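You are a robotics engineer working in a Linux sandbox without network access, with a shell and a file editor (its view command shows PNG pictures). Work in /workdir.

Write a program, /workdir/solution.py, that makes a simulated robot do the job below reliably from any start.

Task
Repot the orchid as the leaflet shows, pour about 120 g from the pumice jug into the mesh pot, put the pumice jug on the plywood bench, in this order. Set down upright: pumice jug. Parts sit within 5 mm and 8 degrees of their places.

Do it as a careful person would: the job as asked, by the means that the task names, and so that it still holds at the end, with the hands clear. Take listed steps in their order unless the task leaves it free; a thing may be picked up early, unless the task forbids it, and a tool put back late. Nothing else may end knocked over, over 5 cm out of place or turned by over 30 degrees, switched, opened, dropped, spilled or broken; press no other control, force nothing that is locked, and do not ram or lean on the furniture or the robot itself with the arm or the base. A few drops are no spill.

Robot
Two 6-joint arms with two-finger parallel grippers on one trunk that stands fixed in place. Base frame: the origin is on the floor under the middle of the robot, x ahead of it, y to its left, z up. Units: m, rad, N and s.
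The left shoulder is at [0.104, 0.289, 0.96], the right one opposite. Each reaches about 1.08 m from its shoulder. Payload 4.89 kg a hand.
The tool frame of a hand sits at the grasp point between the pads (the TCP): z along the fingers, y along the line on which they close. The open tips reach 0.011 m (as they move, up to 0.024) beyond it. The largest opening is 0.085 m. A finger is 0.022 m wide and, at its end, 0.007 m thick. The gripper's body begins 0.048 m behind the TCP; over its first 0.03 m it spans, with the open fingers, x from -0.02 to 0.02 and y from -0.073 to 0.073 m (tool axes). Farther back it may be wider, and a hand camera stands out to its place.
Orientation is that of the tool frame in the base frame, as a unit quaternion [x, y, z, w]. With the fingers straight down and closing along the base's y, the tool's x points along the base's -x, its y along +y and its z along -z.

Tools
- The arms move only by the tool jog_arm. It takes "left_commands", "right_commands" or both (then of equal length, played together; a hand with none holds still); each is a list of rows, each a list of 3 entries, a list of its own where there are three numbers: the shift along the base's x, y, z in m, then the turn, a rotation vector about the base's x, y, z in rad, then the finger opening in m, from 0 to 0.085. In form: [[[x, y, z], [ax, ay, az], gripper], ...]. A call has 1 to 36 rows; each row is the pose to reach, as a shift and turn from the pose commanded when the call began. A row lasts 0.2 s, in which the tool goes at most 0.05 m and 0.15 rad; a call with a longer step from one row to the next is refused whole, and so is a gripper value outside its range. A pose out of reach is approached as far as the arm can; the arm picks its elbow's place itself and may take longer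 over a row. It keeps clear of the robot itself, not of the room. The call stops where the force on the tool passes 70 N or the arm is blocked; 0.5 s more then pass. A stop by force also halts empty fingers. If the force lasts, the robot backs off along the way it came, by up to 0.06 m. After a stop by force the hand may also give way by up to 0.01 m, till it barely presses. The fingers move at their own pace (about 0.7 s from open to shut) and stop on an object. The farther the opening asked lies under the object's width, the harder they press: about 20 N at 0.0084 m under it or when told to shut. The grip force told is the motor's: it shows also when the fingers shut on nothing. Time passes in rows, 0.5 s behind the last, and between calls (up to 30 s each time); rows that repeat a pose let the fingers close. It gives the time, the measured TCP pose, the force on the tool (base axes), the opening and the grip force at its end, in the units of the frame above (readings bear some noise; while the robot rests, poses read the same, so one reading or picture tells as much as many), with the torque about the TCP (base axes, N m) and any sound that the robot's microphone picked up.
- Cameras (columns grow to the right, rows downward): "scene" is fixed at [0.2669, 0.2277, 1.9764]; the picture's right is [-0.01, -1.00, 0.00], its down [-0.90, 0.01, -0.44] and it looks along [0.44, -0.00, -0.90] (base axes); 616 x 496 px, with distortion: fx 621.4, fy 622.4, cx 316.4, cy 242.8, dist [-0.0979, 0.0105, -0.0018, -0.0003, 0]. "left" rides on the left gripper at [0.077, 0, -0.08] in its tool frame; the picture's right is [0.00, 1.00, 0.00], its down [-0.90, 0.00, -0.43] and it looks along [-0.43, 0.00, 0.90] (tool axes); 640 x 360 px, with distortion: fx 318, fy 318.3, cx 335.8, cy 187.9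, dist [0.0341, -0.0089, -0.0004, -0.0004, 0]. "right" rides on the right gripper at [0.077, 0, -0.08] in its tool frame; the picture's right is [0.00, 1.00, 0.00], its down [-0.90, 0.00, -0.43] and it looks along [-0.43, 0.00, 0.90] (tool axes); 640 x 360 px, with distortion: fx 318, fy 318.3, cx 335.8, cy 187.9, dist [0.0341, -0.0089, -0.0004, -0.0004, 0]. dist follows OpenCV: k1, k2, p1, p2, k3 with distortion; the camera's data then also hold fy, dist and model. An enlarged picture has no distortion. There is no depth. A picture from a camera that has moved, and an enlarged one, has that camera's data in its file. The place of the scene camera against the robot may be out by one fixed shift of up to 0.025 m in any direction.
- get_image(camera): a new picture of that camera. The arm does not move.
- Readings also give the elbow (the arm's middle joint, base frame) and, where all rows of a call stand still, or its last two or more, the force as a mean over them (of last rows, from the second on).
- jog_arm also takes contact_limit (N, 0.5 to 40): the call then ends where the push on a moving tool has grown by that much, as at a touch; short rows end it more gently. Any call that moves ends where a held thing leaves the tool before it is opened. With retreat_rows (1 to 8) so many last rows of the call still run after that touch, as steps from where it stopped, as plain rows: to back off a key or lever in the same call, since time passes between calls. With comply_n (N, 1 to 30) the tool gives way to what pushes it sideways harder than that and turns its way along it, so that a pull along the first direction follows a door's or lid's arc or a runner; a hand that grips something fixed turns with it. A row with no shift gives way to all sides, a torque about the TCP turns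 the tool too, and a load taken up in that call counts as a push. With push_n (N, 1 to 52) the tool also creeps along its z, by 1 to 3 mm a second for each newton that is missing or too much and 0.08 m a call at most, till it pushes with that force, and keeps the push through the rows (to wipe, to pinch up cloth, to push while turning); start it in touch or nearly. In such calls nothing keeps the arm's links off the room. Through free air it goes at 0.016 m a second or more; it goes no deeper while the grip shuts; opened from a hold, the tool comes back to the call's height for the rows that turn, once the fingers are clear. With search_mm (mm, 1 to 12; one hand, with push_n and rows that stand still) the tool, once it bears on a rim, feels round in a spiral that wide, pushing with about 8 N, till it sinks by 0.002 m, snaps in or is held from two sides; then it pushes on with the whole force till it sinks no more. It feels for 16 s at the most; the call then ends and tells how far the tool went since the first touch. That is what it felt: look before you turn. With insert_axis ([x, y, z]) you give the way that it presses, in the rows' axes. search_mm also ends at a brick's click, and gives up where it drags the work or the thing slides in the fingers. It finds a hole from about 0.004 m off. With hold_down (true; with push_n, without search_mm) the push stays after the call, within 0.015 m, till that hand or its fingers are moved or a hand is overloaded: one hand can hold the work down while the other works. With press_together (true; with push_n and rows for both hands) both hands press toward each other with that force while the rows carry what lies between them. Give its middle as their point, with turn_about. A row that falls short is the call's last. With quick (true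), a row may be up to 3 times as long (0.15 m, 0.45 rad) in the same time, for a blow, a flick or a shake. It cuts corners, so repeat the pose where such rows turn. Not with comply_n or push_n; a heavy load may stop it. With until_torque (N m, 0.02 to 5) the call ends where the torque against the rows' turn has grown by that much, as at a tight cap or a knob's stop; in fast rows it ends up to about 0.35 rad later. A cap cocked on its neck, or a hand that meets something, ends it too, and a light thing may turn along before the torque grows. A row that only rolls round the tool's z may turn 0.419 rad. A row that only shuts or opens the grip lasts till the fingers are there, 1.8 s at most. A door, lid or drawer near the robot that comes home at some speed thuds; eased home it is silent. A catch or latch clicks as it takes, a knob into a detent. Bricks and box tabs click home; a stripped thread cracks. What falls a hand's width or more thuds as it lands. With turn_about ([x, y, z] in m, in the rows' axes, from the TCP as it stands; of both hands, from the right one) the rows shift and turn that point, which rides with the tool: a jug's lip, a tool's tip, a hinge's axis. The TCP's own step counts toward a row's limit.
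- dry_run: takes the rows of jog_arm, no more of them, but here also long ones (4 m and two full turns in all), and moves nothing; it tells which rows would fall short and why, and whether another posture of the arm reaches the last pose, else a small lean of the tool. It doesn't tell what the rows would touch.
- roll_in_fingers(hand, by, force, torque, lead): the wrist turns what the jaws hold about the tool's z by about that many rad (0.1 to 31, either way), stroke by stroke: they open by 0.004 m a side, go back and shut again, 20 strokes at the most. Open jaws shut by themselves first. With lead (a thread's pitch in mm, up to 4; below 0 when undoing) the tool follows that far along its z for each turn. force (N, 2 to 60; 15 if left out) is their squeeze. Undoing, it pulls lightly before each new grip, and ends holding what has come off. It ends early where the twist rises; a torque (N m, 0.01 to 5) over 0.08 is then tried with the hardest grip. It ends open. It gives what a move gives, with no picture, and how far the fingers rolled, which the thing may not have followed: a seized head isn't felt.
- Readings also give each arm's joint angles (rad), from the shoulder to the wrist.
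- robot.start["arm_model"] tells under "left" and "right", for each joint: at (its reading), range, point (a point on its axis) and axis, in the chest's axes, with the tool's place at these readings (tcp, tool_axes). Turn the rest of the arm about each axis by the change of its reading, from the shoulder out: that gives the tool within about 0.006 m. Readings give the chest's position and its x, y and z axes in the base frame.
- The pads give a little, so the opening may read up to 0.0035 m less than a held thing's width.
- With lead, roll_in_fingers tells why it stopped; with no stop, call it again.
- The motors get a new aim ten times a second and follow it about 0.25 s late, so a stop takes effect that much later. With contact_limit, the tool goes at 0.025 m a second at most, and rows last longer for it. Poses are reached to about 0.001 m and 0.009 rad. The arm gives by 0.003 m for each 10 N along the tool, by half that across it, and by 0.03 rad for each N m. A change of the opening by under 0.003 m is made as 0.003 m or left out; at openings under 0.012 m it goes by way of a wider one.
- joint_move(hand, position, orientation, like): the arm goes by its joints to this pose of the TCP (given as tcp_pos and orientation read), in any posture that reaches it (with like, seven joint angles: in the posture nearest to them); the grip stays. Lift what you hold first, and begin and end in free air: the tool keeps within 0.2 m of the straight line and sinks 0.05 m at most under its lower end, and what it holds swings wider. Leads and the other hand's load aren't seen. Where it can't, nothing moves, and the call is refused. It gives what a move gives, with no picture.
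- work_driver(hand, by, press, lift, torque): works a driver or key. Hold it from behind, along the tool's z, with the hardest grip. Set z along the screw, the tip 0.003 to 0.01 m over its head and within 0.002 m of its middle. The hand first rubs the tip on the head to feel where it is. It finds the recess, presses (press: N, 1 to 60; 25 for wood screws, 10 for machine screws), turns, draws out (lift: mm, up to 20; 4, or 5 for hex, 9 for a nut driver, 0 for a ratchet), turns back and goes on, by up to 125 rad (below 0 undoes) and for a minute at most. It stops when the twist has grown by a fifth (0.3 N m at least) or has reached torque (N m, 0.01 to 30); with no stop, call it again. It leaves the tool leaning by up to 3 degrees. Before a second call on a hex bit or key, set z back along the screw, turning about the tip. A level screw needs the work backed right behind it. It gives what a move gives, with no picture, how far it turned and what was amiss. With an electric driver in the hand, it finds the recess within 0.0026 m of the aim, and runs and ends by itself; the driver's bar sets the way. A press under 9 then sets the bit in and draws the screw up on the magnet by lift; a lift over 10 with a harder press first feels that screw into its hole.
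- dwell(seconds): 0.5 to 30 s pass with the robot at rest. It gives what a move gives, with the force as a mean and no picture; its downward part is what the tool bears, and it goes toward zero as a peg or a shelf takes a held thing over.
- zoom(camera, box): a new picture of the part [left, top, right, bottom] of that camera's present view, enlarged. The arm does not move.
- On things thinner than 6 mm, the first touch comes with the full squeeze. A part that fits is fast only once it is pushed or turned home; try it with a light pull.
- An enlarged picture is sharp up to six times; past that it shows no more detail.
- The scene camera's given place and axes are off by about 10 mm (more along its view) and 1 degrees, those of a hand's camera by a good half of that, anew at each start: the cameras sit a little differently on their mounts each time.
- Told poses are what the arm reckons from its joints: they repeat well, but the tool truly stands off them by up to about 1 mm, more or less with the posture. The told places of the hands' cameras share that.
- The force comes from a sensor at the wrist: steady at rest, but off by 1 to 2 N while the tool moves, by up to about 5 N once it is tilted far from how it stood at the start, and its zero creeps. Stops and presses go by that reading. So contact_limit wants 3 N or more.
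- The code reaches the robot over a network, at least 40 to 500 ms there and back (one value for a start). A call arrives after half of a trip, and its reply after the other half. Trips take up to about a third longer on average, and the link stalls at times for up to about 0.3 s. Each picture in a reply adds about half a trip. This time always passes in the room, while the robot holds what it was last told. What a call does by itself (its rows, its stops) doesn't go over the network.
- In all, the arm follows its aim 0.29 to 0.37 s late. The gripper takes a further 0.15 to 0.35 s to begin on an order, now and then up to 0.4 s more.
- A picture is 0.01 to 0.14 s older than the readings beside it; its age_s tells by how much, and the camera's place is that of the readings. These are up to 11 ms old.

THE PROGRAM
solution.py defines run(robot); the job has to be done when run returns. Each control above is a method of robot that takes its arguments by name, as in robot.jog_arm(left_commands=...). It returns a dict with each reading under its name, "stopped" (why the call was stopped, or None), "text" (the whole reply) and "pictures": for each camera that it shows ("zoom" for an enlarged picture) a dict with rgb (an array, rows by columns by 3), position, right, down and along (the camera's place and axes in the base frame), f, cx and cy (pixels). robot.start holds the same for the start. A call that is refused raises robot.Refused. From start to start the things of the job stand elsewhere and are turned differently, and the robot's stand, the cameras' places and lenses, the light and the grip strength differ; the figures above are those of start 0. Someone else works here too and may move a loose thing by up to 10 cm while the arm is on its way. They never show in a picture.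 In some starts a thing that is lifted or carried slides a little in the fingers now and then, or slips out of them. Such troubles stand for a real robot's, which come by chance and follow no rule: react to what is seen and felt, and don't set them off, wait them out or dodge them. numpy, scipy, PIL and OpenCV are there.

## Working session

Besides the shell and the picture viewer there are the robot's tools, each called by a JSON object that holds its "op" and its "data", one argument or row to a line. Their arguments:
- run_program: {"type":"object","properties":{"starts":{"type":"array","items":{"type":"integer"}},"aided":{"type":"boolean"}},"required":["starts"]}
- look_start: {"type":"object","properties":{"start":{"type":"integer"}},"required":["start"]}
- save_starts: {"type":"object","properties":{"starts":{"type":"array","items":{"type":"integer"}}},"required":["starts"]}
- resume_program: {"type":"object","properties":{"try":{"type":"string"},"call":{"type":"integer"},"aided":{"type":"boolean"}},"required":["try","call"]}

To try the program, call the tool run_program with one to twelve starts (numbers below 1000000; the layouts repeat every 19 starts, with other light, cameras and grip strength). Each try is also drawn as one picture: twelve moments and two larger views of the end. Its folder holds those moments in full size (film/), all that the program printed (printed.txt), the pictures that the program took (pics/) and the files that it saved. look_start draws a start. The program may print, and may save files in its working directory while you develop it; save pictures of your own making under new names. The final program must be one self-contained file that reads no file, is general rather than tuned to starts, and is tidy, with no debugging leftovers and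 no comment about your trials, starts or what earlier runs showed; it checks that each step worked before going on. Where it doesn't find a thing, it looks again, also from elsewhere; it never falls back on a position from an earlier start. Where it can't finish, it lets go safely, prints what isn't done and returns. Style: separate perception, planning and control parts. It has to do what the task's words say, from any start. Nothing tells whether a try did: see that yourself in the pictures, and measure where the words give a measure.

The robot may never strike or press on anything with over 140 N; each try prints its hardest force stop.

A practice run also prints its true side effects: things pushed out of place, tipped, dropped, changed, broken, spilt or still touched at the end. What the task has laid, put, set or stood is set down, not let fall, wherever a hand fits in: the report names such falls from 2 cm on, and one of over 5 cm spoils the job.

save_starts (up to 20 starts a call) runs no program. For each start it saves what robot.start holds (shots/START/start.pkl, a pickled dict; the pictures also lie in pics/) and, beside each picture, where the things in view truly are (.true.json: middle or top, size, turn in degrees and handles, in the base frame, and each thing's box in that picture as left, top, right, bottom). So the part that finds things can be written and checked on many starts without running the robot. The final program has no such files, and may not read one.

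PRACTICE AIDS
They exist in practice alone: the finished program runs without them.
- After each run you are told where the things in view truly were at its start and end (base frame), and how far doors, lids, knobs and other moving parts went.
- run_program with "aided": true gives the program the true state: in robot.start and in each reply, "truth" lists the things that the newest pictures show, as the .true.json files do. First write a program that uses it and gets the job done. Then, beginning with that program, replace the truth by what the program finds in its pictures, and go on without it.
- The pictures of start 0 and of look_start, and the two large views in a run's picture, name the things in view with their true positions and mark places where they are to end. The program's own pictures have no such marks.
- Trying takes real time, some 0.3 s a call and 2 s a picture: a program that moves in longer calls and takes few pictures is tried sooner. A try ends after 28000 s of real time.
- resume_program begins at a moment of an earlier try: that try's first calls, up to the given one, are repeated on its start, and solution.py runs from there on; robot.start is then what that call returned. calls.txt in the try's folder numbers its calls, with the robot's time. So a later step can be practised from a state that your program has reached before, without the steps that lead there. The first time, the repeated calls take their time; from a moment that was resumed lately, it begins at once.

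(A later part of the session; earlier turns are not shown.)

{"op": "run_program", "data": {
  "starts": [236,237,240,244,246,247]
}}

```text
start 236: the program ran to its end; ended at 1016 s after 312 calls; force stops 0; side effects: none; picture: runs/065_start236/film.png
truly, at the start (base frame, m): pot riser middle [0.501, 0.01, 0.75], turned -35.0 degrees; mesh pot middle [0.708, -0.065, 0.793], turned 175.0 degrees; air cone middle [0.483, 0.226, 0.764], turned -15.0 degrees; potbound orchid middle [0.763, 0.454, 0.869], turned -80.0 degrees; green cane middle [0.538, 0.399, 0.846], turned -90.0 degrees; water level gauge middle [0.535, 0.351, 0.791], turned -90.0 degrees; yellow name tag middle [0.536, 0.301, 0.791], turned -90.0 degrees; pumice jug middle [0.694, 0.069, 0.803], turned -1.0 degrees; red riser middle [0.55, -0.204, 0.784], turned -90.0 degrees; green riser middle [0.55, -0.256, 0.807], turned -90.0 degrees; blue riser middle [0.55, -0.308, 0.799], turned -90.0 degrees; outgrown clear pot middle [0.764, 0.45, 0.776], turned -80.0 degrees; glazed cover pot middle [0.68, 0.211, 0.798], turned -90.0 degrees; yellow mist nozzle middle [0.68, -0.194, 0.755], turned -90.0 degrees
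truly, at the end (base frame, m): mesh pot middle [0.68, 0.214, 0.821], turned -88.0 degrees; potbound orchid middle [0.683, 0.219, 0.902], turned -88.0 degrees; green cane middle [0.729, 0.213, 0.932], turned -93.0 degrees; water level gauge middle [0.66, 0.173, 0.877], turned -82.0 degrees; yellow name tag middle [0.657, 0.254, 0.887], turned -150.0 degrees; pumice jug middle [0.527, -0.099, 0.803], turned 131.0 degrees; plywood bench top [0.76, -0.129, 0.74], turned -90.0 degrees; yellow riser middle [0.55, -0.36, 0.792], turned -90.0 degrees; blue riser middle [0.55, -0.308, 0.799], turned -90.0 degrees; pressure gauge middle [0.55, -0.412, 0.771], turned -90.0 degrees; green riser middle [0.55, -0.256, 0.807], turned -90.0 degrees; nozzle strainer middle [0.55, -0.489, 0.759], turned -90.0 degrees; glazed cover pot middle [0.68, 0.211, 0.798], turned -90.0 degrees
While pouring the pumice: the arm did not get through (stopped in row 8 (left hand): the held thing left the tool; the commanded pose is now the measured one).
Done; about 116 g were poured.

start 237: the program ran to its end; ended at 1226 s after 360 calls; force stops 0; side effects: none; picture: runs/065_start237/film.png
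truly, at the start (base frame, m): pot riser middle [0.504, 0.096, 0.75], turned -126.0 degrees; mesh pot middle [0.7, -0.133, 0.793], turned 71.0 degrees; air cone middle [0.461, 0.234, 0.764], turned 88.0 degrees; potbound orchid middle [0.724, 0.372, 0.869], turned -97.0 degrees; green cane middle [0.538, 0.348, 0.846], turned -90.0 degrees; water level gauge middle [0.535, 0.301, 0.791], turned -90.0 degrees; yellow name tag middle [0.536, 0.251, 0.791], turned -90.0 degrees; pumice jug middle [0.511, -0.156, 0.803], turned 167.0 degrees; plywood bench top [0.76, -0.179, 0.74], turned -90.0 degrees; green riser middle [0.55, -0.306, 0.807], turned -90.0 degrees; red riser middle [0.55, -0.254, 0.784], turned -90.0 degrees; blue riser middle [0.55, -0.358, 0.799], turned -90.0 degrees; yellow riser middle [0.55, -0.41, 0.792], turned -90.0 degrees
truly, at the end (base frame, m): mesh pot middle [0.68, 0.161, 0.821], turned -92.0 degrees; potbound orchid middle [0.683, 0.165, 0.902], turned -92.0 degrees; green cane middle [0.727, 0.16, 0.932], turned -71.0 degrees; water level gauge middle [0.657, 0.121, 0.877], turned -92.0 degrees; yellow name tag middle [0.659, 0.203, 0.887], turned -154.0 degrees; pumice jug middle [0.498, -0.145, 0.803], turned 128.0 degrees; plywood bench top [0.76, -0.179, 0.74], turned -90.0 degrees; blue riser middle [0.55, -0.358, 0.799], turned -90.0 degrees; green riser middle [0.55, -0.306, 0.807], turned -90.0 degrees; red riser middle [0.55, -0.254, 0.784], turned -90.0 degrees; glazed cover pot middle [0.68, 0.161, 0.798], turned -90.0 degrees
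While pouring the pumice: the arm did not get through (stopped in row 10 (left hand): the arm was blocked (forearm on something outside); the commanded pose is now the measured one).
Done; about 124 g were poured.

start 240: the program ran to its end; ended at 973 s after 327 calls; force stops 0; side effects: none; picture: runs/065_start240/film.png
truly, at the start (base frame, m): pot riser middle [0.701, 0.029, 0.75], turned -34.0 degrees; mesh pot middle [0.856, -0.013, 0.793], turned -172.0 degrees; air cone middle [0.791, 0.28, 0.764], turned 96.0 degrees; potbound orchid middle [0.964, 0.358, 0.869], turned -88.0 degrees; green cane middle [0.738, 0.349, 0.846], turned -90.0 degrees; water level gauge middle [0.735, 0.301, 0.791], turned -90.0 degrees; yellow name tag middle [0.736, 0.251, 0.791], turned -90.0 degrees; pumice jug middle [0.722, -0.144, 0.803], turned -85.0 degrees; plywood bench top [0.96, -0.179, 0.74], turned -90.0 degrees
truly, at the end (base frame, m): mesh pot middle [0.88, 0.16, 0.821], turned -91.0 degrees; potbound orchid middle [0.883, 0.164, 0.902], turned -91.0 degrees; green cane middle [0.93, 0.159, 0.932], turned -83.0 degrees; water level gauge middle [0.859, 0.12, 0.877], turned -91.0 degrees; yellow name tag middle [0.86, 0.202, 0.887], turned -153.0 degrees; pumice jug middle [0.673, -0.149, 0.803], turned 157.0 degrees; plywood bench top [0.96, -0.179, 0.74], turned -90.0 degrees; blue riser middle [0.75, -0.358, 0.799], turned -90.0 degrees; yellow riser middle [0.75, -0.41, 0.792], turned -90.0 degrees; green riser middle [0.75, -0.306, 0.807], turned -90.0 degrees
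Done; about 117 g were poured.

start 244: the program ran to its end; ended at 826 s after 246 calls; force stops 0; side effects: none; picture: runs/065_start244/film.png
truly, at the start (base frame, m): pot riser middle [0.596, 0.01, 0.75], turned -8.0 degrees; mesh pot middle [0.764, -0.059, 0.793], turned 92.0 degrees; air cone middle [0.559, 0.143, 0.764], turned 42.0 degrees; potbound orchid middle [0.73, 0.391, 0.869], turned -119.0 degrees; green cane middle [0.588, 0.348, 0.846], turned -90.0 degrees; water level gauge middle [0.585, 0.301, 0.791], turned -90.0 degrees; yellow name tag middle [0.586, 0.251, 0.791], turned -90.0 degrees; pumice jug middle [0.57, -0.152, 0.803], turned -130.0 degrees; plywood bench top [0.81, -0.179, 0.74], turned -90.0 degrees; green riser middle [0.6, -0.306, 0.807], turned -90.0 degrees; red riser middle [0.6, -0.254, 0.784], turned -90.0 degrees; blue riser middle [0.6, -0.358, 0.799], turned -90.0 degrees; yellow mist nozzle middle [0.73, -0.244, 0.755], turned -90.0 degrees; yellow riser middle [0.6, -0.41, 0.792], turned -90.0 degrees; green mist nozzle middle [0.73, -0.299, 0.755], turned -90.0 degrees; red mist nozzle middle [0.79, -0.244, 0.755], turned -90.0 degrees
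truly, at the end (base frame, m): mesh pot middle [0.73, 0.161, 0.821], turned -90.0 degrees; potbound orchid middle [0.733, 0.166, 0.902], turned -91.0 degrees; green cane middle [0.78, 0.161, 0.932], turned -82.0 degrees; water level gauge middle [0.709, 0.121, 0.877], turned -90.0 degrees; yellow name tag middle [0.708, 0.202, 0.887], turned -152.0 degrees; pumice jug middle [0.565, -0.153, 0.803], turned 153.0 degrees; plywood bench top [0.81, -0.179, 0.74], turned -90.0 degrees; blue riser middle [0.6, -0.358, 0.799], turned -90.0 degrees; yellow riser middle [0.6, -0.41, 0.792], turned -90.0 degrees; green riser middle [0.6, -0.306, 0.807], turned -90.0 degrees; pressure gauge middle [0.6, -0.462, 0.771], turned -90.0 degrees; red riser middle [0.6, -0.254, 0.784], turned -90.0 degrees
Done; about 129 g were poured.

start 246: the program ran to its end; ended at 943 s after 286 calls; force stops 0; side effects: none; picture: runs/065_start246/film.png
truly, at the start (base frame, m): pot riser middle [0.719, 0.075, 0.75], turned -176.0 degrees; mesh pot middle [0.958, -0.054, 0.793], turned -156.0 degrees; air cone middle [0.659, 0.375, 0.764], turned -28.0 degrees; potbound orchid middle [0.83, 0.377, 0.869], turned -71.0 degrees; green cane middle [0.738, 0.349, 0.846], turned -90.0 degrees; water level gauge middle [0.735, 0.301, 0.791], turned -90.0 degrees; yellow name tag middle [0.736, 0.251, 0.791], turned -90.0 degrees; pumice jug middle [0.779, -0.056, 0.803], turned 88.0 degrees; plywood bench top [0.96, -0.179, 0.74], turned -90.0 degrees
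truly, at the end (base frame, m): mesh pot middle [0.88, 0.16, 0.821], turned -89.0 degrees; potbound orchid middle [0.882, 0.166, 0.902], turned -90.0 degrees; green cane middle [0.93, 0.159, 0.932], turned -94.0 degrees; water level gauge middle [0.86, 0.12, 0.877], turned -90.0 degrees; yellow name tag middle [0.857, 0.203, 0.887], turned -151.0 degrees; pumice jug middle [0.685, -0.153, 0.803], turned 158.0 degrees; plywood bench top [0.96, -0.179, 0.74], turned -90.0 degrees; blue riser middle [0.75, -0.358, 0.799], turned -90.0 degrees; green riser middle [0.75, -0.306, 0.807], turned -90.0 degrees
Done; about 117 g were poured.

start 247: the program ran to its end; ended at 972 s after 327 calls; force stops 0; side effects: none; picture: runs/065_start247/film.png
truly, at the start (base frame, m): pot riser middle [0.803, 0.106, 0.75], turned -85.0 degrees; mesh pot middle [1.034, -0.022, 0.793], turned -64.0 degrees; air cone middle [0.72, 0.225, 0.764], turned -78.0 degrees; potbound orchid middle [0.818, 0.441, 0.869], turned -89.0 degrees; green cane middle [0.738, 0.448, 0.846], turned -90.0 degrees; water level gauge middle [0.735, 0.401, 0.791], turned -90.0 degrees; yellow name tag middle [0.736, 0.351, 0.791], turned -90.0 degrees; pumice jug middle [0.76, -0.043, 0.803], turned 111.0 degrees; plywood bench top [0.96, -0.079, 0.74], turned -90.0 degrees
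truly, at the end (base frame, m): pot riser middle [0.881, 0.261, 0.758], turned -90.0 degrees; mesh pot middle [0.882, 0.262, 0.821], turned -89.0 degrees; potbound orchid middle [0.883, 0.266, 0.902], turned -91.0 degrees; green cane middle [0.929, 0.261, 0.932], turned -84.0 degrees; water level gauge middle [0.862, 0.221, 0.877], turned -88.0 degrees; yellow name tag middle [0.859, 0.305, 0.887], turned -151.0 degrees; pumice jug middle [0.685, -0.056, 0.803], turned 163.0 degrees; plywood bench top [0.96, -0.079, 0.74], turned -90.0 degrees; yellow riser middle [0.75, -0.31, 0.792], turned -90.0 degrees; pressure gauge middle [0.75, -0.362, 0.771], turned -90.0 degrees
Done; about 117 g were poured.
```

```bash
cd /workdir; ls; ls dev | head -80; cat dev/sum.sh; wc -l src/*
```

```text
build.sh
dev
mont.py
pics
runs
shots
solution.py
src
start0
aided.py
ba0.py
ba1.py
cal.pkl
dat.py
e1.py
e10.py
e11.py
e12.py
e13.py
e14.py
e15.py
e16.py
e2.py
e3.py
e4.py
e5.py
e6.py
e7.py
e8.py
e9.py
gauge0.py
lay.py
lib0.py
lib1.py
logs.py
ls.sh
meas.py
mkworlds.py
mont.py
o.png
off.py
orch1.py
orch2.py
orch3.py
orch4.py
pt.py
resume.py
sim.py
sum.sh
t1.py
t2.py
t5.py
t_207.py
t_230.py
t_bench.py
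t_cal.py
t_cov.py
t_cover.py
t_cur.py
t_dbg.py
t_dbg2.py
t_dbg3.py
t_dbg4.py
t_fall.py
t_hand.py
t_jug.py
t_kin.py
t_l.py
t_l2.py
t_look.py
t_m.py
t_moved.py
t_orc.py
t_pg.py
t_plan.py
t_pour.py
t_seat.py
t_show.py
t_show2.py
t_su.py
t_up.py
t_v.py
t_w.py
t_why.py
trace.py
vis0.py
world0.py
worlds.pkl
x1.py
#!/bin/bash
for d in /workdir/runs/$1_start*; do echo "== $(basename $d)"; grep -h "WEDGED\|MISHAP\|MISSED\|NOT THERE\|False\|LOOSE\|search fallen\|feels \([3-9]\|[1-9][0-9]\) " $d/log.txt | sed 's/ | w/ w/; s/  */ /g' | cut -c1-125 | head -${2:-10}; grep -h "TIP\|POURED" $d/log.txt | awk '{printf "%s ", $2=="TIP"? "T"$3 : $3}'; echo; done
  140 src/a_geometry.py
  194 src/b_kit.py
  527 src/c_perception.py
  395 src/d_planning.py
   74 src/e_control.py
  517 src/f_job.py
 1847 total
```

```bash
cd /workdir; dev/sum.sh 065
```

```text
== 065_start236
 600 MISHAP the arm did not get through (stopped in row 8 (left hand): the held thing left the tool; the commanded pose is no
 613 MISSED pumice jug [676.3 69.9 740.0] yaw -0.8 tilt 0.0 su 0.27 0.25 0.21
 620 MISSED pumice jug [676.3 69.9 740.0] yaw -0.8 tilt 0.0 su 0.22 0.26 0.28
0.0 T9 95.0 T3 96.4 T3 115.9 
== 065_start237
 828 jug slid [10. 6.5] swing 7.7 su 0.64 tilt 67.0 LOOSE
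 972 MISHAP the arm did not get through (stopped in row 10 (left hand): the arm was blocked (forearm on something outside); t
0.0 T9 92.9 T3 T3 112.1 T1 113.6 T1 124.0 
== 065_start240
 256 look mesh pot [879.6 160.0 767.7] yaw -3.8 tilt 0.2 su 0.78 0.80 0.80 SEAT [-0.1 0.3 -0. ] -3.8 0.68 False
 396 look orchid [883.1 158.7 773.2] yaw -96.6 tilt 0.1 su 0.78 0.80 0.79 0.62 SEAT [0.9 2.8 0.9] -5.4 0.68 False
0.0 T9 106.3 T2 109.2 T1 112.6 T1 116.9 
== 065_start244
0.0 T9 128.9 
== 065_start246
0.0 T9 84.4 T4 102.0 T2 117.4 
== 065_start247
 238 look mesh pot [885.0 260.1 767.7] yaw 27.6 tilt 0.0 su 0.78 0.76 0.78 SEAT [ 4.2 -1.4 -0. ] 27.6 5.41 False
 392 look orchid [884.9 261.2 773.1] yaw -89.4 tilt 0.3 su 0.68 0.67 0.67 0.46 SEAT [0. 2.9 0.4] -0.2 0.58 False
0.0 T9 86.5 T3 102.4 T2 110.6 T1 116.5 
```

```bash
cd /workdir; cat src/f_job.py
```

```text
# ======================================================================================
# The job
# ======================================================================================

# The right hand keeps out of the way, with its camera looking across the bench.
WATCHING = at([0.6, -0.42, 1.2], 90) @ turn(Y, -40) @ DOWN
# Once it comes near, to measure that camera by the cover pot, and the left hand makes room.
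NEAR_THE_COVER = at([-0.1, -0.2, 0.34], 65) @ turn(Y, -20) @ DOWN
STANDING_ASIDE = at([0.7, 0.44, 1.2], -30) @ DOWN
# To look down into the jug, that camera goes here, counted from the jug's foot.
OVER_THE_JUG = at(0.39 * Z, 60) @ DOWN
# Until the bench has been seen, everything under this level and beyond this side counts as solid.
UNSEEN = np.array([0.3, 0.53, 1.02])
# The middle of the space in front of the arm that is searched, at the usual height of a bench.
SEARCHED = np.array([0.75, 0.2, 0.74])
OVERVIEW = [at((x, y, z), yaw) @ turn(Y, pitch) @ DOWN for x, y, z, yaw, pitch in (
    (0.5, 0.2, 1.2, 0, 0), (0.7, 0.2, 1.15, 60, -20), (0.7, -0.05, 1.2, 90, 20),
    (0.75, 0.35, 1.2, -60, 0), (0.8, 0.45, 1.2, -90, 20), (0.8, 0.15, 1.15, -90, -20))]
# From out here the camera looks down along the leaflet, and sees the room in front of it.
FAR_OUT = [at((0.93, 0.22, 1.11), 150) @ turn(Y, 25) @ DOWN, at((1.03, 0.22, 1.09), 150) @ turn(Y, 45) @ DOWN]
# Views for measuring the camera's mount: what to look at, heading, slant and spin.
CALIBRATION = ((RISER, 70, 35, 0), (RISER, 0, 10, 0), (RISER, -70, 35, 0), (RISER, -20, 30, -110),
               (COVER, 0, 45, 0), (COVER, 0, 20, 70))
# Views for measuring a thing: distance, and the heading and slant of each.
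SIDES = {COVER: (0.28, (0, 20)), RISER: (0.26, (0, 12)), MESH: (0.24, (0, 20)), CONE: (0.24, (0, 15)),
         ORCHID: (0.34, (45, 35), (-30, 35)), CANE: (0.28, (45, 40), (-30, 40)),
         GAUGE: (0.2, (30, 40), (-35, 40)), TAG: (0.2, (30, 40), (-35, 40)), JUG: (0.28, (0, 20))}
# How much of the margin round things is given up, in turn, where there is no way otherwise.
GIVES = (0, 0.004, 0.01)
# Places tried in turn where a thing does not go in, along and across the camera's view.
NUDGES = 0.0018 * np.array([(0, 0), (1, 0), (-1, 0), (0, 1), (0, -1), (2, 0), (-2, 0),
                            (1, 1), (1, -1), (-1, -1), (-1, 1), (3, 0), (-3, 0)])


class Bench:
    """Keeps track of where things are, and takes the hand's camera round to find out."""

    def __init__(self, arm):
        self.arm, self.places = arm, {}
        self.edges, self.clutter = UNSEEN, np.zeros((1, 3))
        self.homes, self.lost = {}, {}      # where things were first taken, and where they left the hand

    def space(self, *without, give=0.0):
        clouds = [apply(pose, part.surface) for part, pose in self.places.items() if part not in without]
        return Space(self.arm.kinematics, self.edges, clouds + [self.clutter], give)

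    def seat(self, part):
        host, place = SEATS[part]
        return self.places[host] @ place

    def in_pot(self, part):
        return part != COVER and norm((spot(self.places[part]) - spot(self.places[COVER]))[:2]) < COVER_RIM

    def fallen(self, part):
        return part in FALLEN and tilt_of(self.places[part]) > (20 if self.in_pot(part) else 10)

    def misfit(self, part):
        """How far a part is from its place, as a share of the tolerance.

        Round parts may face any way, and the tag is turned by its slot. A turn of the mesh pot shifts its tubes."""
        error = inv(self.seat(part)) @ self.places[part]
        twist = 0 if part.period <= 15 or part == TAG else abs(wrap(yaw_of(error), part.period))
        point = part.height / 2 * Z * (part in RODS)
        shift = norm(apply(error, point) - point) + (np.radians(twist) * norm(spot(CANE_TUBE)) if part == MESH else 0)
        return max(shift / SHIFT_ALLOWED, twist / TURN_ALLOWED, tilt_of(error) / TURN_ALLOWED)

    def move(self, part, goal):
        """Notes that a thing has been put down; what sits in it has come along."""
        change = goal @ inv(self.places[part])
        for other, (host, _) in SEATS.items():
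            if host == part and self.in_pot(other):
                self.places[other] = change @ self.places[other]
        self.places[part] = goal

    def reach(self, poses):
        """Takes the empty hand to the first of the poses to which there is a way, and opens it."""
        for give, pose in product(GIVES, poses):
            way = self.space(give=give).route(self.arm.aim, pose, max(self.arm.opening, 0.01))
            if way is not None:
                self.arm.travel([*way[::2], pose])
                if self.arm.opening < 0.085:
                    self.arm.grip(0.085)
                return
        raise Failed("the hand has no way to go")

    def overview(self, poses=OVERVIEW):
        views = []
        for pose in poses:
            self.reach([pose])
            views.append(self.arm.picture())
        return views

    def views(self, points, distance, sides, ignored):
        """Pictures of the points from sides given by heading, slant and spin; some things may be in the way."""
        views = []
        for side in sides:
            self.reach(viewpoints(self.space(), self.space(*ignored), self.arm.lens, (points.min(0) + points.max(0)) / 2,
                                  distance, *side, used=[spot(view.pose) for view in views]))
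            views.append(self.arm.picture(points))
        return views

    def close_ups(self, part, distance, sides):
        return self.views(apply(self.places[part], part.surface), distance, sides,
                          (part, COVER, MESH, HOLDER, OLD_POT, RISER, CONE))

    def note(self, part, pose):
        """Keeps a measured pose. The cover pot is round, and the tag's two faces look alike."""
        if part == COVER:
            pose = at(spot(pose))
        if part == TAG and pose[:3, 0] @ self.places.get(TAG, DOWN)[:3, 0] < 0:
            pose = pose @ turn(Z, 180)
        self.places[part] = pose
        if part == ORCHID and part not in self.homes:
            self.places[OLD_POT] = at([*spot(pose)[:2], self.level()])

    def level(self):
        return self.places[COVER][2, 3] if COVER in self.places else SEARCHED[2]

    def spots(self, part, middle, radius, ruled_out=()):
        """Places to search on the bench, without those that other things take up."""
        places = around(np.r_[middle[:2], self.level()], radius)
        places = places[(places[:, 0] > self.edges[0]) & (places[:, 1] < self.edges[1] + OVERHANG)]
        others = [spot(pose) for other, pose in self.places.items() if other not in (part, HOLDER, OLD_POT)]
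        for other in [*others, *ruled_out]:
            places = places[norm((places - other)[:, :2], axis=1) > 0.035]
        return places

    def search(self, part, views, ruled_out=()):
        """Notes the likeliest place at which a thing stands upright; the short rods stand near the cane's hole."""
        near_cane = part in (GAUGE, TAG)
        middle, radius = (spot(self.homes.get(CANE, self.places[CANE])), 0.13) if near_cane else (SEARCHED, 0.45)
        places = self.spots(part, middle, radius, ruled_out) + part.foot * Z
        self.note(part, find(LOOKS[part], part.period, views, places)[0])

    def survey(self):
        """Finds the bench and everything on it, and measures how the camera sits on the hand."""
        camera, views = self.arm.camera, self.overview()
        balance(camera, views)
        for parts in ((COVER,), (RISER, MESH)):
            for part in parts:
                self.search(part, views)
            self.places = calibrate(camera, list(product(self.places, views)), self.places)
        for part in (ORCHID, JUG, CONE, CANE, TAG):
            self.search(part, views)
        cane, tag = spot(self.places[CANE]), spot(self.places[TAG])
        self.places[GAUGE] = at((cane + tag) / 2)
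        self.places[HOLDER] = at((cane + tag) / 2 - GAUGE.foot * Z, bearing(cane - tag) + 90)
        further = self.overview(FAR_OUT)
        self.edges, self.clutter = survey_bench(views, self.level(), self.places)
        sightings = [(part, *self.close_ups(part, 0.26, [side])) for part, *side in CALIBRATION]
        cover = calibrate(camera, sightings + list(product((COVER, RISER), views)), self.places)[COVER]
        shift = at(spot(cover) - spot(self.places[COVER]))
        self.places = {part: shift @ pose for part, pose in self.places.items()}
        self.edges, self.clutter = survey_bench(views + further, self.level(), self.places)

    def measure(self, part, aside=0):
        """Measures a thing from close by; False if it is not about where it was thought to be."""
        if self.fallen(part):
            return self.measure_fallen(part, aside)
        distance, *sides = SIDES[part]
        views = self.close_ups(part, distance, [(heading + aside, slant) for heading, slant in sides])
        guess, edges = self.places[part], bare(LOOKS[part])
        looks, radius = (edges, 0.012) if self.in_pot(part) else (LOOKS[part], 0.024)
        pose, support = find(looks, part.period, views, around(spot(guess), radius))
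        if support < looks.enough + 0.1 or self.in_pot(part):
            pose, support = max([(pose, support)] + [fit(edges, views, start, plays(0.005, 0.008, 5, 5))
                                                     for start in (pose, guess)], key=lambda pair: pair[1])
        if support < looks.enough or part in RODS and colour_score(looks, views, pose[None], 0.001)[0] < 0:
            return False
        self.note(part, pose)
        if self.in_pot(part) and part not in (RISER, MESH):
            pose, support = fit(bare(LOOKS[MESH]), views, self.places[MESH], plays(0.002, 0.001, yaw=2))
            if support > 0.5:
                self.note(MESH, pose)
        return True

    def measure_fallen(self, part, aside):
        guess = self.places[part]
        middle, heading = apply(guess, part.height / 2 * Z), bearing(-guess[:3, 2]) + aside
        points = apply(guess, part.surface)
        views = self.views(np.vstack([points - 0.02, points + 0.02]), SIDES[part][0] + 0.02,
                           [(heading, 40), (heading + 70, 30), (heading - 70, 30)], [part])
        pose, support = find_fallen(part, views, around(np.r_[middle[:2], self.level()], 0.03))
        if support < FALLEN[part][1].enough:
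            return False
        gap = apply(pose, part.surface)[:, 2].min() - self.level()
        pose = at(-gap * Z) @ pose if part in RODS and gap < 0.003 else pose
        if part == CANE and tilt_of(pose) > 60:
            pose = min(pose, end_for_end(part, pose), key=partial(taking_cost, self.space(part), *PICKED_UP[part]))
        self.places[part] = pose @ turn(Z, bearing(pose[2]) if part.period <= 15 else 0)
        return True

    def look(self, part):
        """Measures a thing, from elsewhere if need be; if it is gone, searches for it upright and fallen."""
        if self.measure(part) or self.measure(part, aside=-40):
            return
        belief, ruled_out = self.places[part], []
        last = np.r_[self.lost.pop(part, spot(belief))[:2], self.level()]
        for radius, heading in ((0.22, 0), (0.4, 35)):
            views = self.overview()
            self.search(part, views, ruled_out)
            if self.measure(part):
                return
            ruled_out.append(spot(self.places[part]))
            if part in FALLEN:
                self.places[part] = belief
                views += self.views(circle(0.4, 0, 8) + last, 0.42,
                                    [(heading + swing, 20) for swing in (0, 70, -70)], self.places)
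                self.places[part] = find_fallen(part, views, self.spots(part, last, radius))[0]
                if self.measure(part):
                    return
            self.places[part] = belief
        raise Failed(f"the {part.name} is not to be found")

    def still_there(self, part):
        guess, looks = self.places[part], FALLEN[part][1] if self.fallen(part) else LOOKS[part]
        pose, support = fit(bare(looks), [self.arm.picture(apply(guess, part.surface))], guess,
                            plays(0.0015, 0.0005, yaw=1.5))
        return support > min(0.45, looks.enough - 0.1) and norm(spot(pose) - spot(guess)) < 0.004


class Hand:
    """Takes things and puts them in their places."""

    def __init__(self, arm, bench):
        self.arm, self.bench = arm, bench
        self.plan = None            # the transfer under way while the hand holds a thing

    def choose(self, part, goals, give):
        """The cheapest transfer that the hand can get to and carry out, with the way to it."""
        space, whole = self.bench.space(part, give=give), self.bench.space()
        for plan in islice(plan_transfers(space, part, self.bench.places[part], goals), 20):
            if space.route(plan.lift[-1], plan.entry[0], part.held[1], load_points(part, plan.held),
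                           spot(plan.held)) is not None:
                way = whole.route(self.arm.aim, plan.approach[0], part.opening)
                if way is not None:
                    return plan, way
        return None

    def get_ready(self, part, offers):
        """Takes the open hand up to a thing, for the first offer of a handling and goals that it can carry out."""
        unmoved = False
        for _ in range(3):
            choice = next(filter(None, (self.choose(*offer, give) for give in GIVES[:2] for offer in offers())), None)
            if choice is None:
                raise Failed(f"there is no way to move the {part.name}")
            plan, way = choice
            self.arm.opening = plan.part.opening
            self.arm.travel([*way[::2], way[-1]])
            if unmoved or self.bench.still_there(part):
                return plan
            before = spot(self.bench.places[part])
            self.bench.look(part)
            unmoved = norm(spot(self.bench.places[part]) - before) < 0.004
        raise Failed(f"the {part.name} does not stay where it is")

    def take(self, thing, offers):
        plan = self.get_ready(thing, offers)
        part = plan.part
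        self.bench.homes.setdefault(part, self.bench.places[part])
        arrived = self.arm.feel(plan.approach)
        if part.flat and norm(spot(self.arm.pose()) - spot(plan.approach[-1])) < 0.003:
            if arrived:
                self.arm.feel([at(-0.004 * Z) @ plan.approach[-1]], 0.001)
            rise = (self.arm.pose()[2, 3] - plan.approach[-1][2, 3]) * Z
            plan = plan.regripped(inv(at(rise) @ plan.lift[0]) @ self.bench.places[part])
        elif not arrived:
            self.arm.follow(plan.approach[:1], 0.01)
            raise Failed(f"the fingers met something on their way to the {part.name}")
        self.plan = plan
        self.arm.grip(part.squeeze)
        if not (self.arm.holds(part) and self.arm.follow(plan.lift, 0.01) and self.arm.holds(part)):
            raise Failed(f"the {part.name} is not in the hand")

    def carry(self, tool):
        """Takes the hand with the held thing to a pose."""
        arm, part, held = self.arm, self.plan.part, self.plan.held
        for give in GIVES:
            way = self.bench.space(part, give=give).route(arm.aim, tool, arm.width() + 0.002,
                                                          load_points(part, held), spot(held))
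            if way is not None:
                break
        else:
            raise Failed(f"there is no way to carry the {part.name}")
        arm.travel([*way[::2], way[-1]])
        if not arm.holds(part):
            raise Failed(f"the {part.name} is no longer in the hand")

    def check_grip(self):
        """Looks at the held thing, and allows for it if it has slid."""
        arm, part, held = self.arm, self.plan.part, self.plan.held
        if np.isfinite(part.slack):
            seen, support = held_pose(part, arm.picture(apply(arm.pose() @ held, part.surface)), arm.pose(), held)
            if support > 0.5 and norm(spot(seen) - spot(held)) > part.slack:
                self.plan = self.plan.regripped(seen)

    def lower(self):
        """Lowers the held thing until it rests in its place, feeling for the opening if it is blocked."""
        arm, entry = self.arm, self.plan.entry
        seat, path = entry[-1], entry[:-1]
        across = toward(bearing(seat[:3, 1]))
        for nudge in NUDGES * (2 if np.isfinite(self.plan.part.slack) else 1):
            shift = at(nudge @ [np.cross(across, Z), across])
            free = arm.feel(shift @ [*path, at(0.005 * Z) @ seat]) and arm.feel([shift @ at(-0.008 * Z) @ seat], 0.001)
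            height = arm.pose()[2, 3] - seat[2, 3]
            if not arm.holds(self.plan.part):
                break
            if not free and height < self.plan.part.early:
                return
            clear = entry[0] if free else at(0.006 * Z) @ inv(shift) @ arm.pose()
            arm.follow([shift @ clear], 0.01)
            path = [clear, *(pose for pose in entry[:-1] if pose[2, 3] < clear[2, 3] - 0.003)]
        arm.follow(entry[:1], 0.01)
        raise Failed(f"the {self.plan.part.name} does not go into its place")

    def put(self):
        self.carry(self.plan.entry[0])
        self.check_grip()
        self.lower()
        plan, self.plan = self.plan, None
        shift = at(spot(self.arm.pose()) - spot(plan.entry[-1]))
        self.bench.move(plan.part, plan.goal)
        self.arm.let_go(plan.part.release)
        self.arm.follow(shift @ plan.retreat, 0.01)

    def free(self):
        """After a mishap: puts back what is still held, or sets it down on the spot, and lets go."""
        if self.plan is None:
            return
        arm, plan = self.arm, self.plan
        if arm.holds(plan.part):
            try:
                self.plan = plan.undone()
                return self.put()
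            except Failed:
                pose = arm.aim @ plan.held
                upright = at(spot(pose), yaw_of(pose)) @ inv(plan.held)
                arm.feel([upright, at(-0.3 * Z) @ upright])
        self.plan, self.bench.lost[plan.part] = None, spot(arm.pose() @ plan.held)
        arm.let_go(plan.part.opening)
        arm.feel([at(spot(plan.approach[0]) - spot(plan.approach[-1])) @ arm.aim])

    def offers(self, part):
        """Ways to handle a part, each with goals: its seat, or else stops on the way there."""
        bench = self.bench
        space, pose, seat = bench.space(part), bench.places[part], bench.seat(part)
        if bench.fallen(part):
            yield from rescues(space, part, pose, seat, bench.homes.get(part, seat))
            return
        if norm(spot(seat) - spot(pose)) < 0.012:
            part = replace(part, lift=0.004, entry=0.004)
        elif bench.in_pot(part):
            part = replace(part, lift=part.entry)
        yield part, [(seat, 0)]
        yield from product([part], detours(space, part, pose, seat))

    def install(self, part):
        """Moves a part until it is seen to sit in its place; the mesh pot is set right again if it was pushed."""
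        for allowed in (part.aim,) * 3 + (0.9,) * 3:
            self.bench.look(part)
            if self.bench.misfit(part) < allowed:
                break
            self.take(part, partial(self.offers, part))
            self.put()
        else:
            raise Failed(f"the {part.name} does not sit in its place")
        if SEATS[part][0] == MESH and self.bench.misfit(MESH) > 0.85:
            self.install(MESH)


class Pouring:
    """Pours in rounds, and reads in between how far the level in the jug has sunk."""

    def __init__(self, hand, watcher):
        self.hand, self.watcher, self.arm, self.bench = hand, watcher, hand.arm, hand.bench
        self.taken, self.firm = None, False     # the transfer as the jug was taken, and whether that grip holds
        self.levels, self.stirred = [], True    # the levels read, and whether the last one is out of date

    @property
    def held(self):
        return self.hand.plan.held

    def poured(self):
        return GRAMS_A_METRE * (self.levels[0] - self.levels[-1]) if self.levels else 0.0

    def align_watcher(self):
        """Measures how the other hand's camera sits, from a near and a far view of the cover pot."""
        cover, sightings = self.bench.places[COVER], []
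        self.bench.reach([STANDING_ASIDE])
        for pose in (cover @ NEAR_THE_COVER, WATCHING):
            self.watcher.follow([pose])
            sightings.append((COVER, self.watcher.picture(apply(cover, COVER.surface))))
        calibrate(self.watcher.camera, sightings, {COVER: cover}, doubt=0.0005)

    def take_jug(self):
        """Takes the jug by its handle; if that is out of reach, the jug is first moved by its rim."""
        bench, hand = self.bench, self.hand
        bench.look(JUG)
        jug = pouring_jug(bench.space(JUG), bench.places[MESH])
        if taking_cost(bench.space(JUG), jug, bench.places[JUG]) > min(grasp.cost for grasp in jug.grasps) + 1:
            hand.take(JUG, lambda: [(JUG, jug_stations(bench.space(JUG), jug, bench.places[COVER]))])
            hand.put()
            bench.look(JUG)
        hand.take(JUG, lambda: [(jug, [(bench.places[JUG], 0)])])
        self.taken, self.firm = hand.plan, True

    def watch_jug(self):
        """Looks at the held jug from the side, allows for any slide, and judges the grip."""
        tool = self.arm.pose()
        seen, support = hanging_pose(self.watcher.picture(apply(tool @ self.held, JUG.surface)), tool, self.held)
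        slide = norm(apply(seen, HANDLE_CORNER) - apply(self.taken.held, HANDLE_CORNER))
        if support < 0.25 or slide > 0.025 or not self.arm.holds(self.taken.part):
            raise Failed("the jug is not seen in the hand")
        self.hand.plan, self.firm = levelled(self.bench.space(JUG), self.taken, seen), slide < 0.01

    def move_jug(self, poses, angle=4.8):
        self.arm.travel(np.array(poses) @ inv(self.held), angle)

    def read_level(self):
        """Looks into the jug with the other hand's camera; pumice that has been tipped is first shaken level."""
        shake = shaking(self.bench.space(JUG), self.bench.places[JUG], self.held)
        shown = shake[-1]
        self.hand.carry(shown @ inv(self.held))
        if self.levels:
            self.move_jug(shake, 8)
        self.watch_jug()
        views, jugs = [], []
        try:
            self.watcher.travel([at(spot(shown)) @ OVER_THE_JUG @ inv(self.watcher.lens)])
            for angle in (-8, 8, 0):
                self.move_jug([swayed(shown, angle)])
                jugs.append(self.arm.pose() @ self.held)
                views.append(self.watcher.picture(apply(shown, circle(0.06, JUG_HEIGHT, 12))))
        finally:
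            self.watcher.travel([WATCHING])
        level = pumice_level(views, jugs)
        if level is not None:
            self.levels.append(level)
            self.stirred = False

    def tip(self, tilts):
        """Rocks the jug over the pot once at each tilt, so that the grains trickle; it stops if the grip gives."""
        pot, space = self.bench.places[MESH], self.bench.space(JUG)
        roll = pouring_roll(space, pot, inv(self.taken.held))[1]
        way = [tipped(pot, tilt, roll) for tilt in (45, 55, 65, 78)]
        self.hand.carry(way[0] @ inv(self.held))
        try:
            self.move_jug(way[:3])
            for tilt in tilts:
                self.watch_jug()
                rocking = [tipped(pot, tilt, roll + rock) for rock in ROCKING]
                self.firm &= np.isfinite(space.strain(np.array(rocking) @ inv(self.held)))
                if not self.firm:
                    break
                if not self.stirred:
                    self.stirred = True
                    self.move_jug([way[3], rocking[0]])
                self.move_jug(rocking, 8.3)
        finally:
            self.move_jug(way[3 if self.stirred else 2::-1])

    def pour(self):
        for _ in range(50):
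            missing = GRAMS_TO_POUR - self.poured()
            if missing < 5:
                return
            if self.hand.plan is None:
                self.take_jug()
            elif not self.firm:
                self.hand.put()
            elif self.stirred:
                self.read_level()
            else:
                self.tip(pouring_tilts(self.levels[-1], missing))
        raise Failed(f"only about {self.poured():.0f} g came out of the jug")

    def put_jug_down(self):
        if self.hand.plan is not None:
            self.hand.put()
        self.bench.look(JUG)


class Job:
    def __init__(self, robot):
        self.arm, self.watcher = Arm(robot, "left"), Arm(robot, "right")
        self.bench = Bench(self.arm)
        self.hand = Hand(self.arm, self.bench)
        self.pouring = Pouring(self.hand, self.watcher)

    def run(self):
        """Does the steps in order, each again after a mishap, and gives those that are not done."""
        steps = [("finding the things", self.bench.survey), ("getting a second view", self.pouring.align_watcher)]
        steps += [(f"placing the {part.name}", partial(self.hand.install, part)) for part in SEATS]
        steps += [("pouring the pumice", self.pouring.pour), ("setting the jug down", self.pouring.put_jug_down)]
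        self.watcher.follow([WATCHING])
        self.arm.follow(OVERVIEW[:1])
        mishaps = 0
        while steps and mishaps < 4:
            name, step = steps[0]
            try:
                step()
                steps, mishaps = steps[1:], 0
            except Failed as failure:
                print(f"While {name}: {failure}.")
                mishaps += 1
                self.hand.free()
        with suppress(Failed):
            self.bench.reach(OVERVIEW)
        return [name for name, _ in steps]


def run(robot):
    job = Job(robot)
    undone = job.run()
    print("Not done: " + ", ".join(undone) if undone else f"Done; about {job.pouring.poured():.0f} g were poured.")
```

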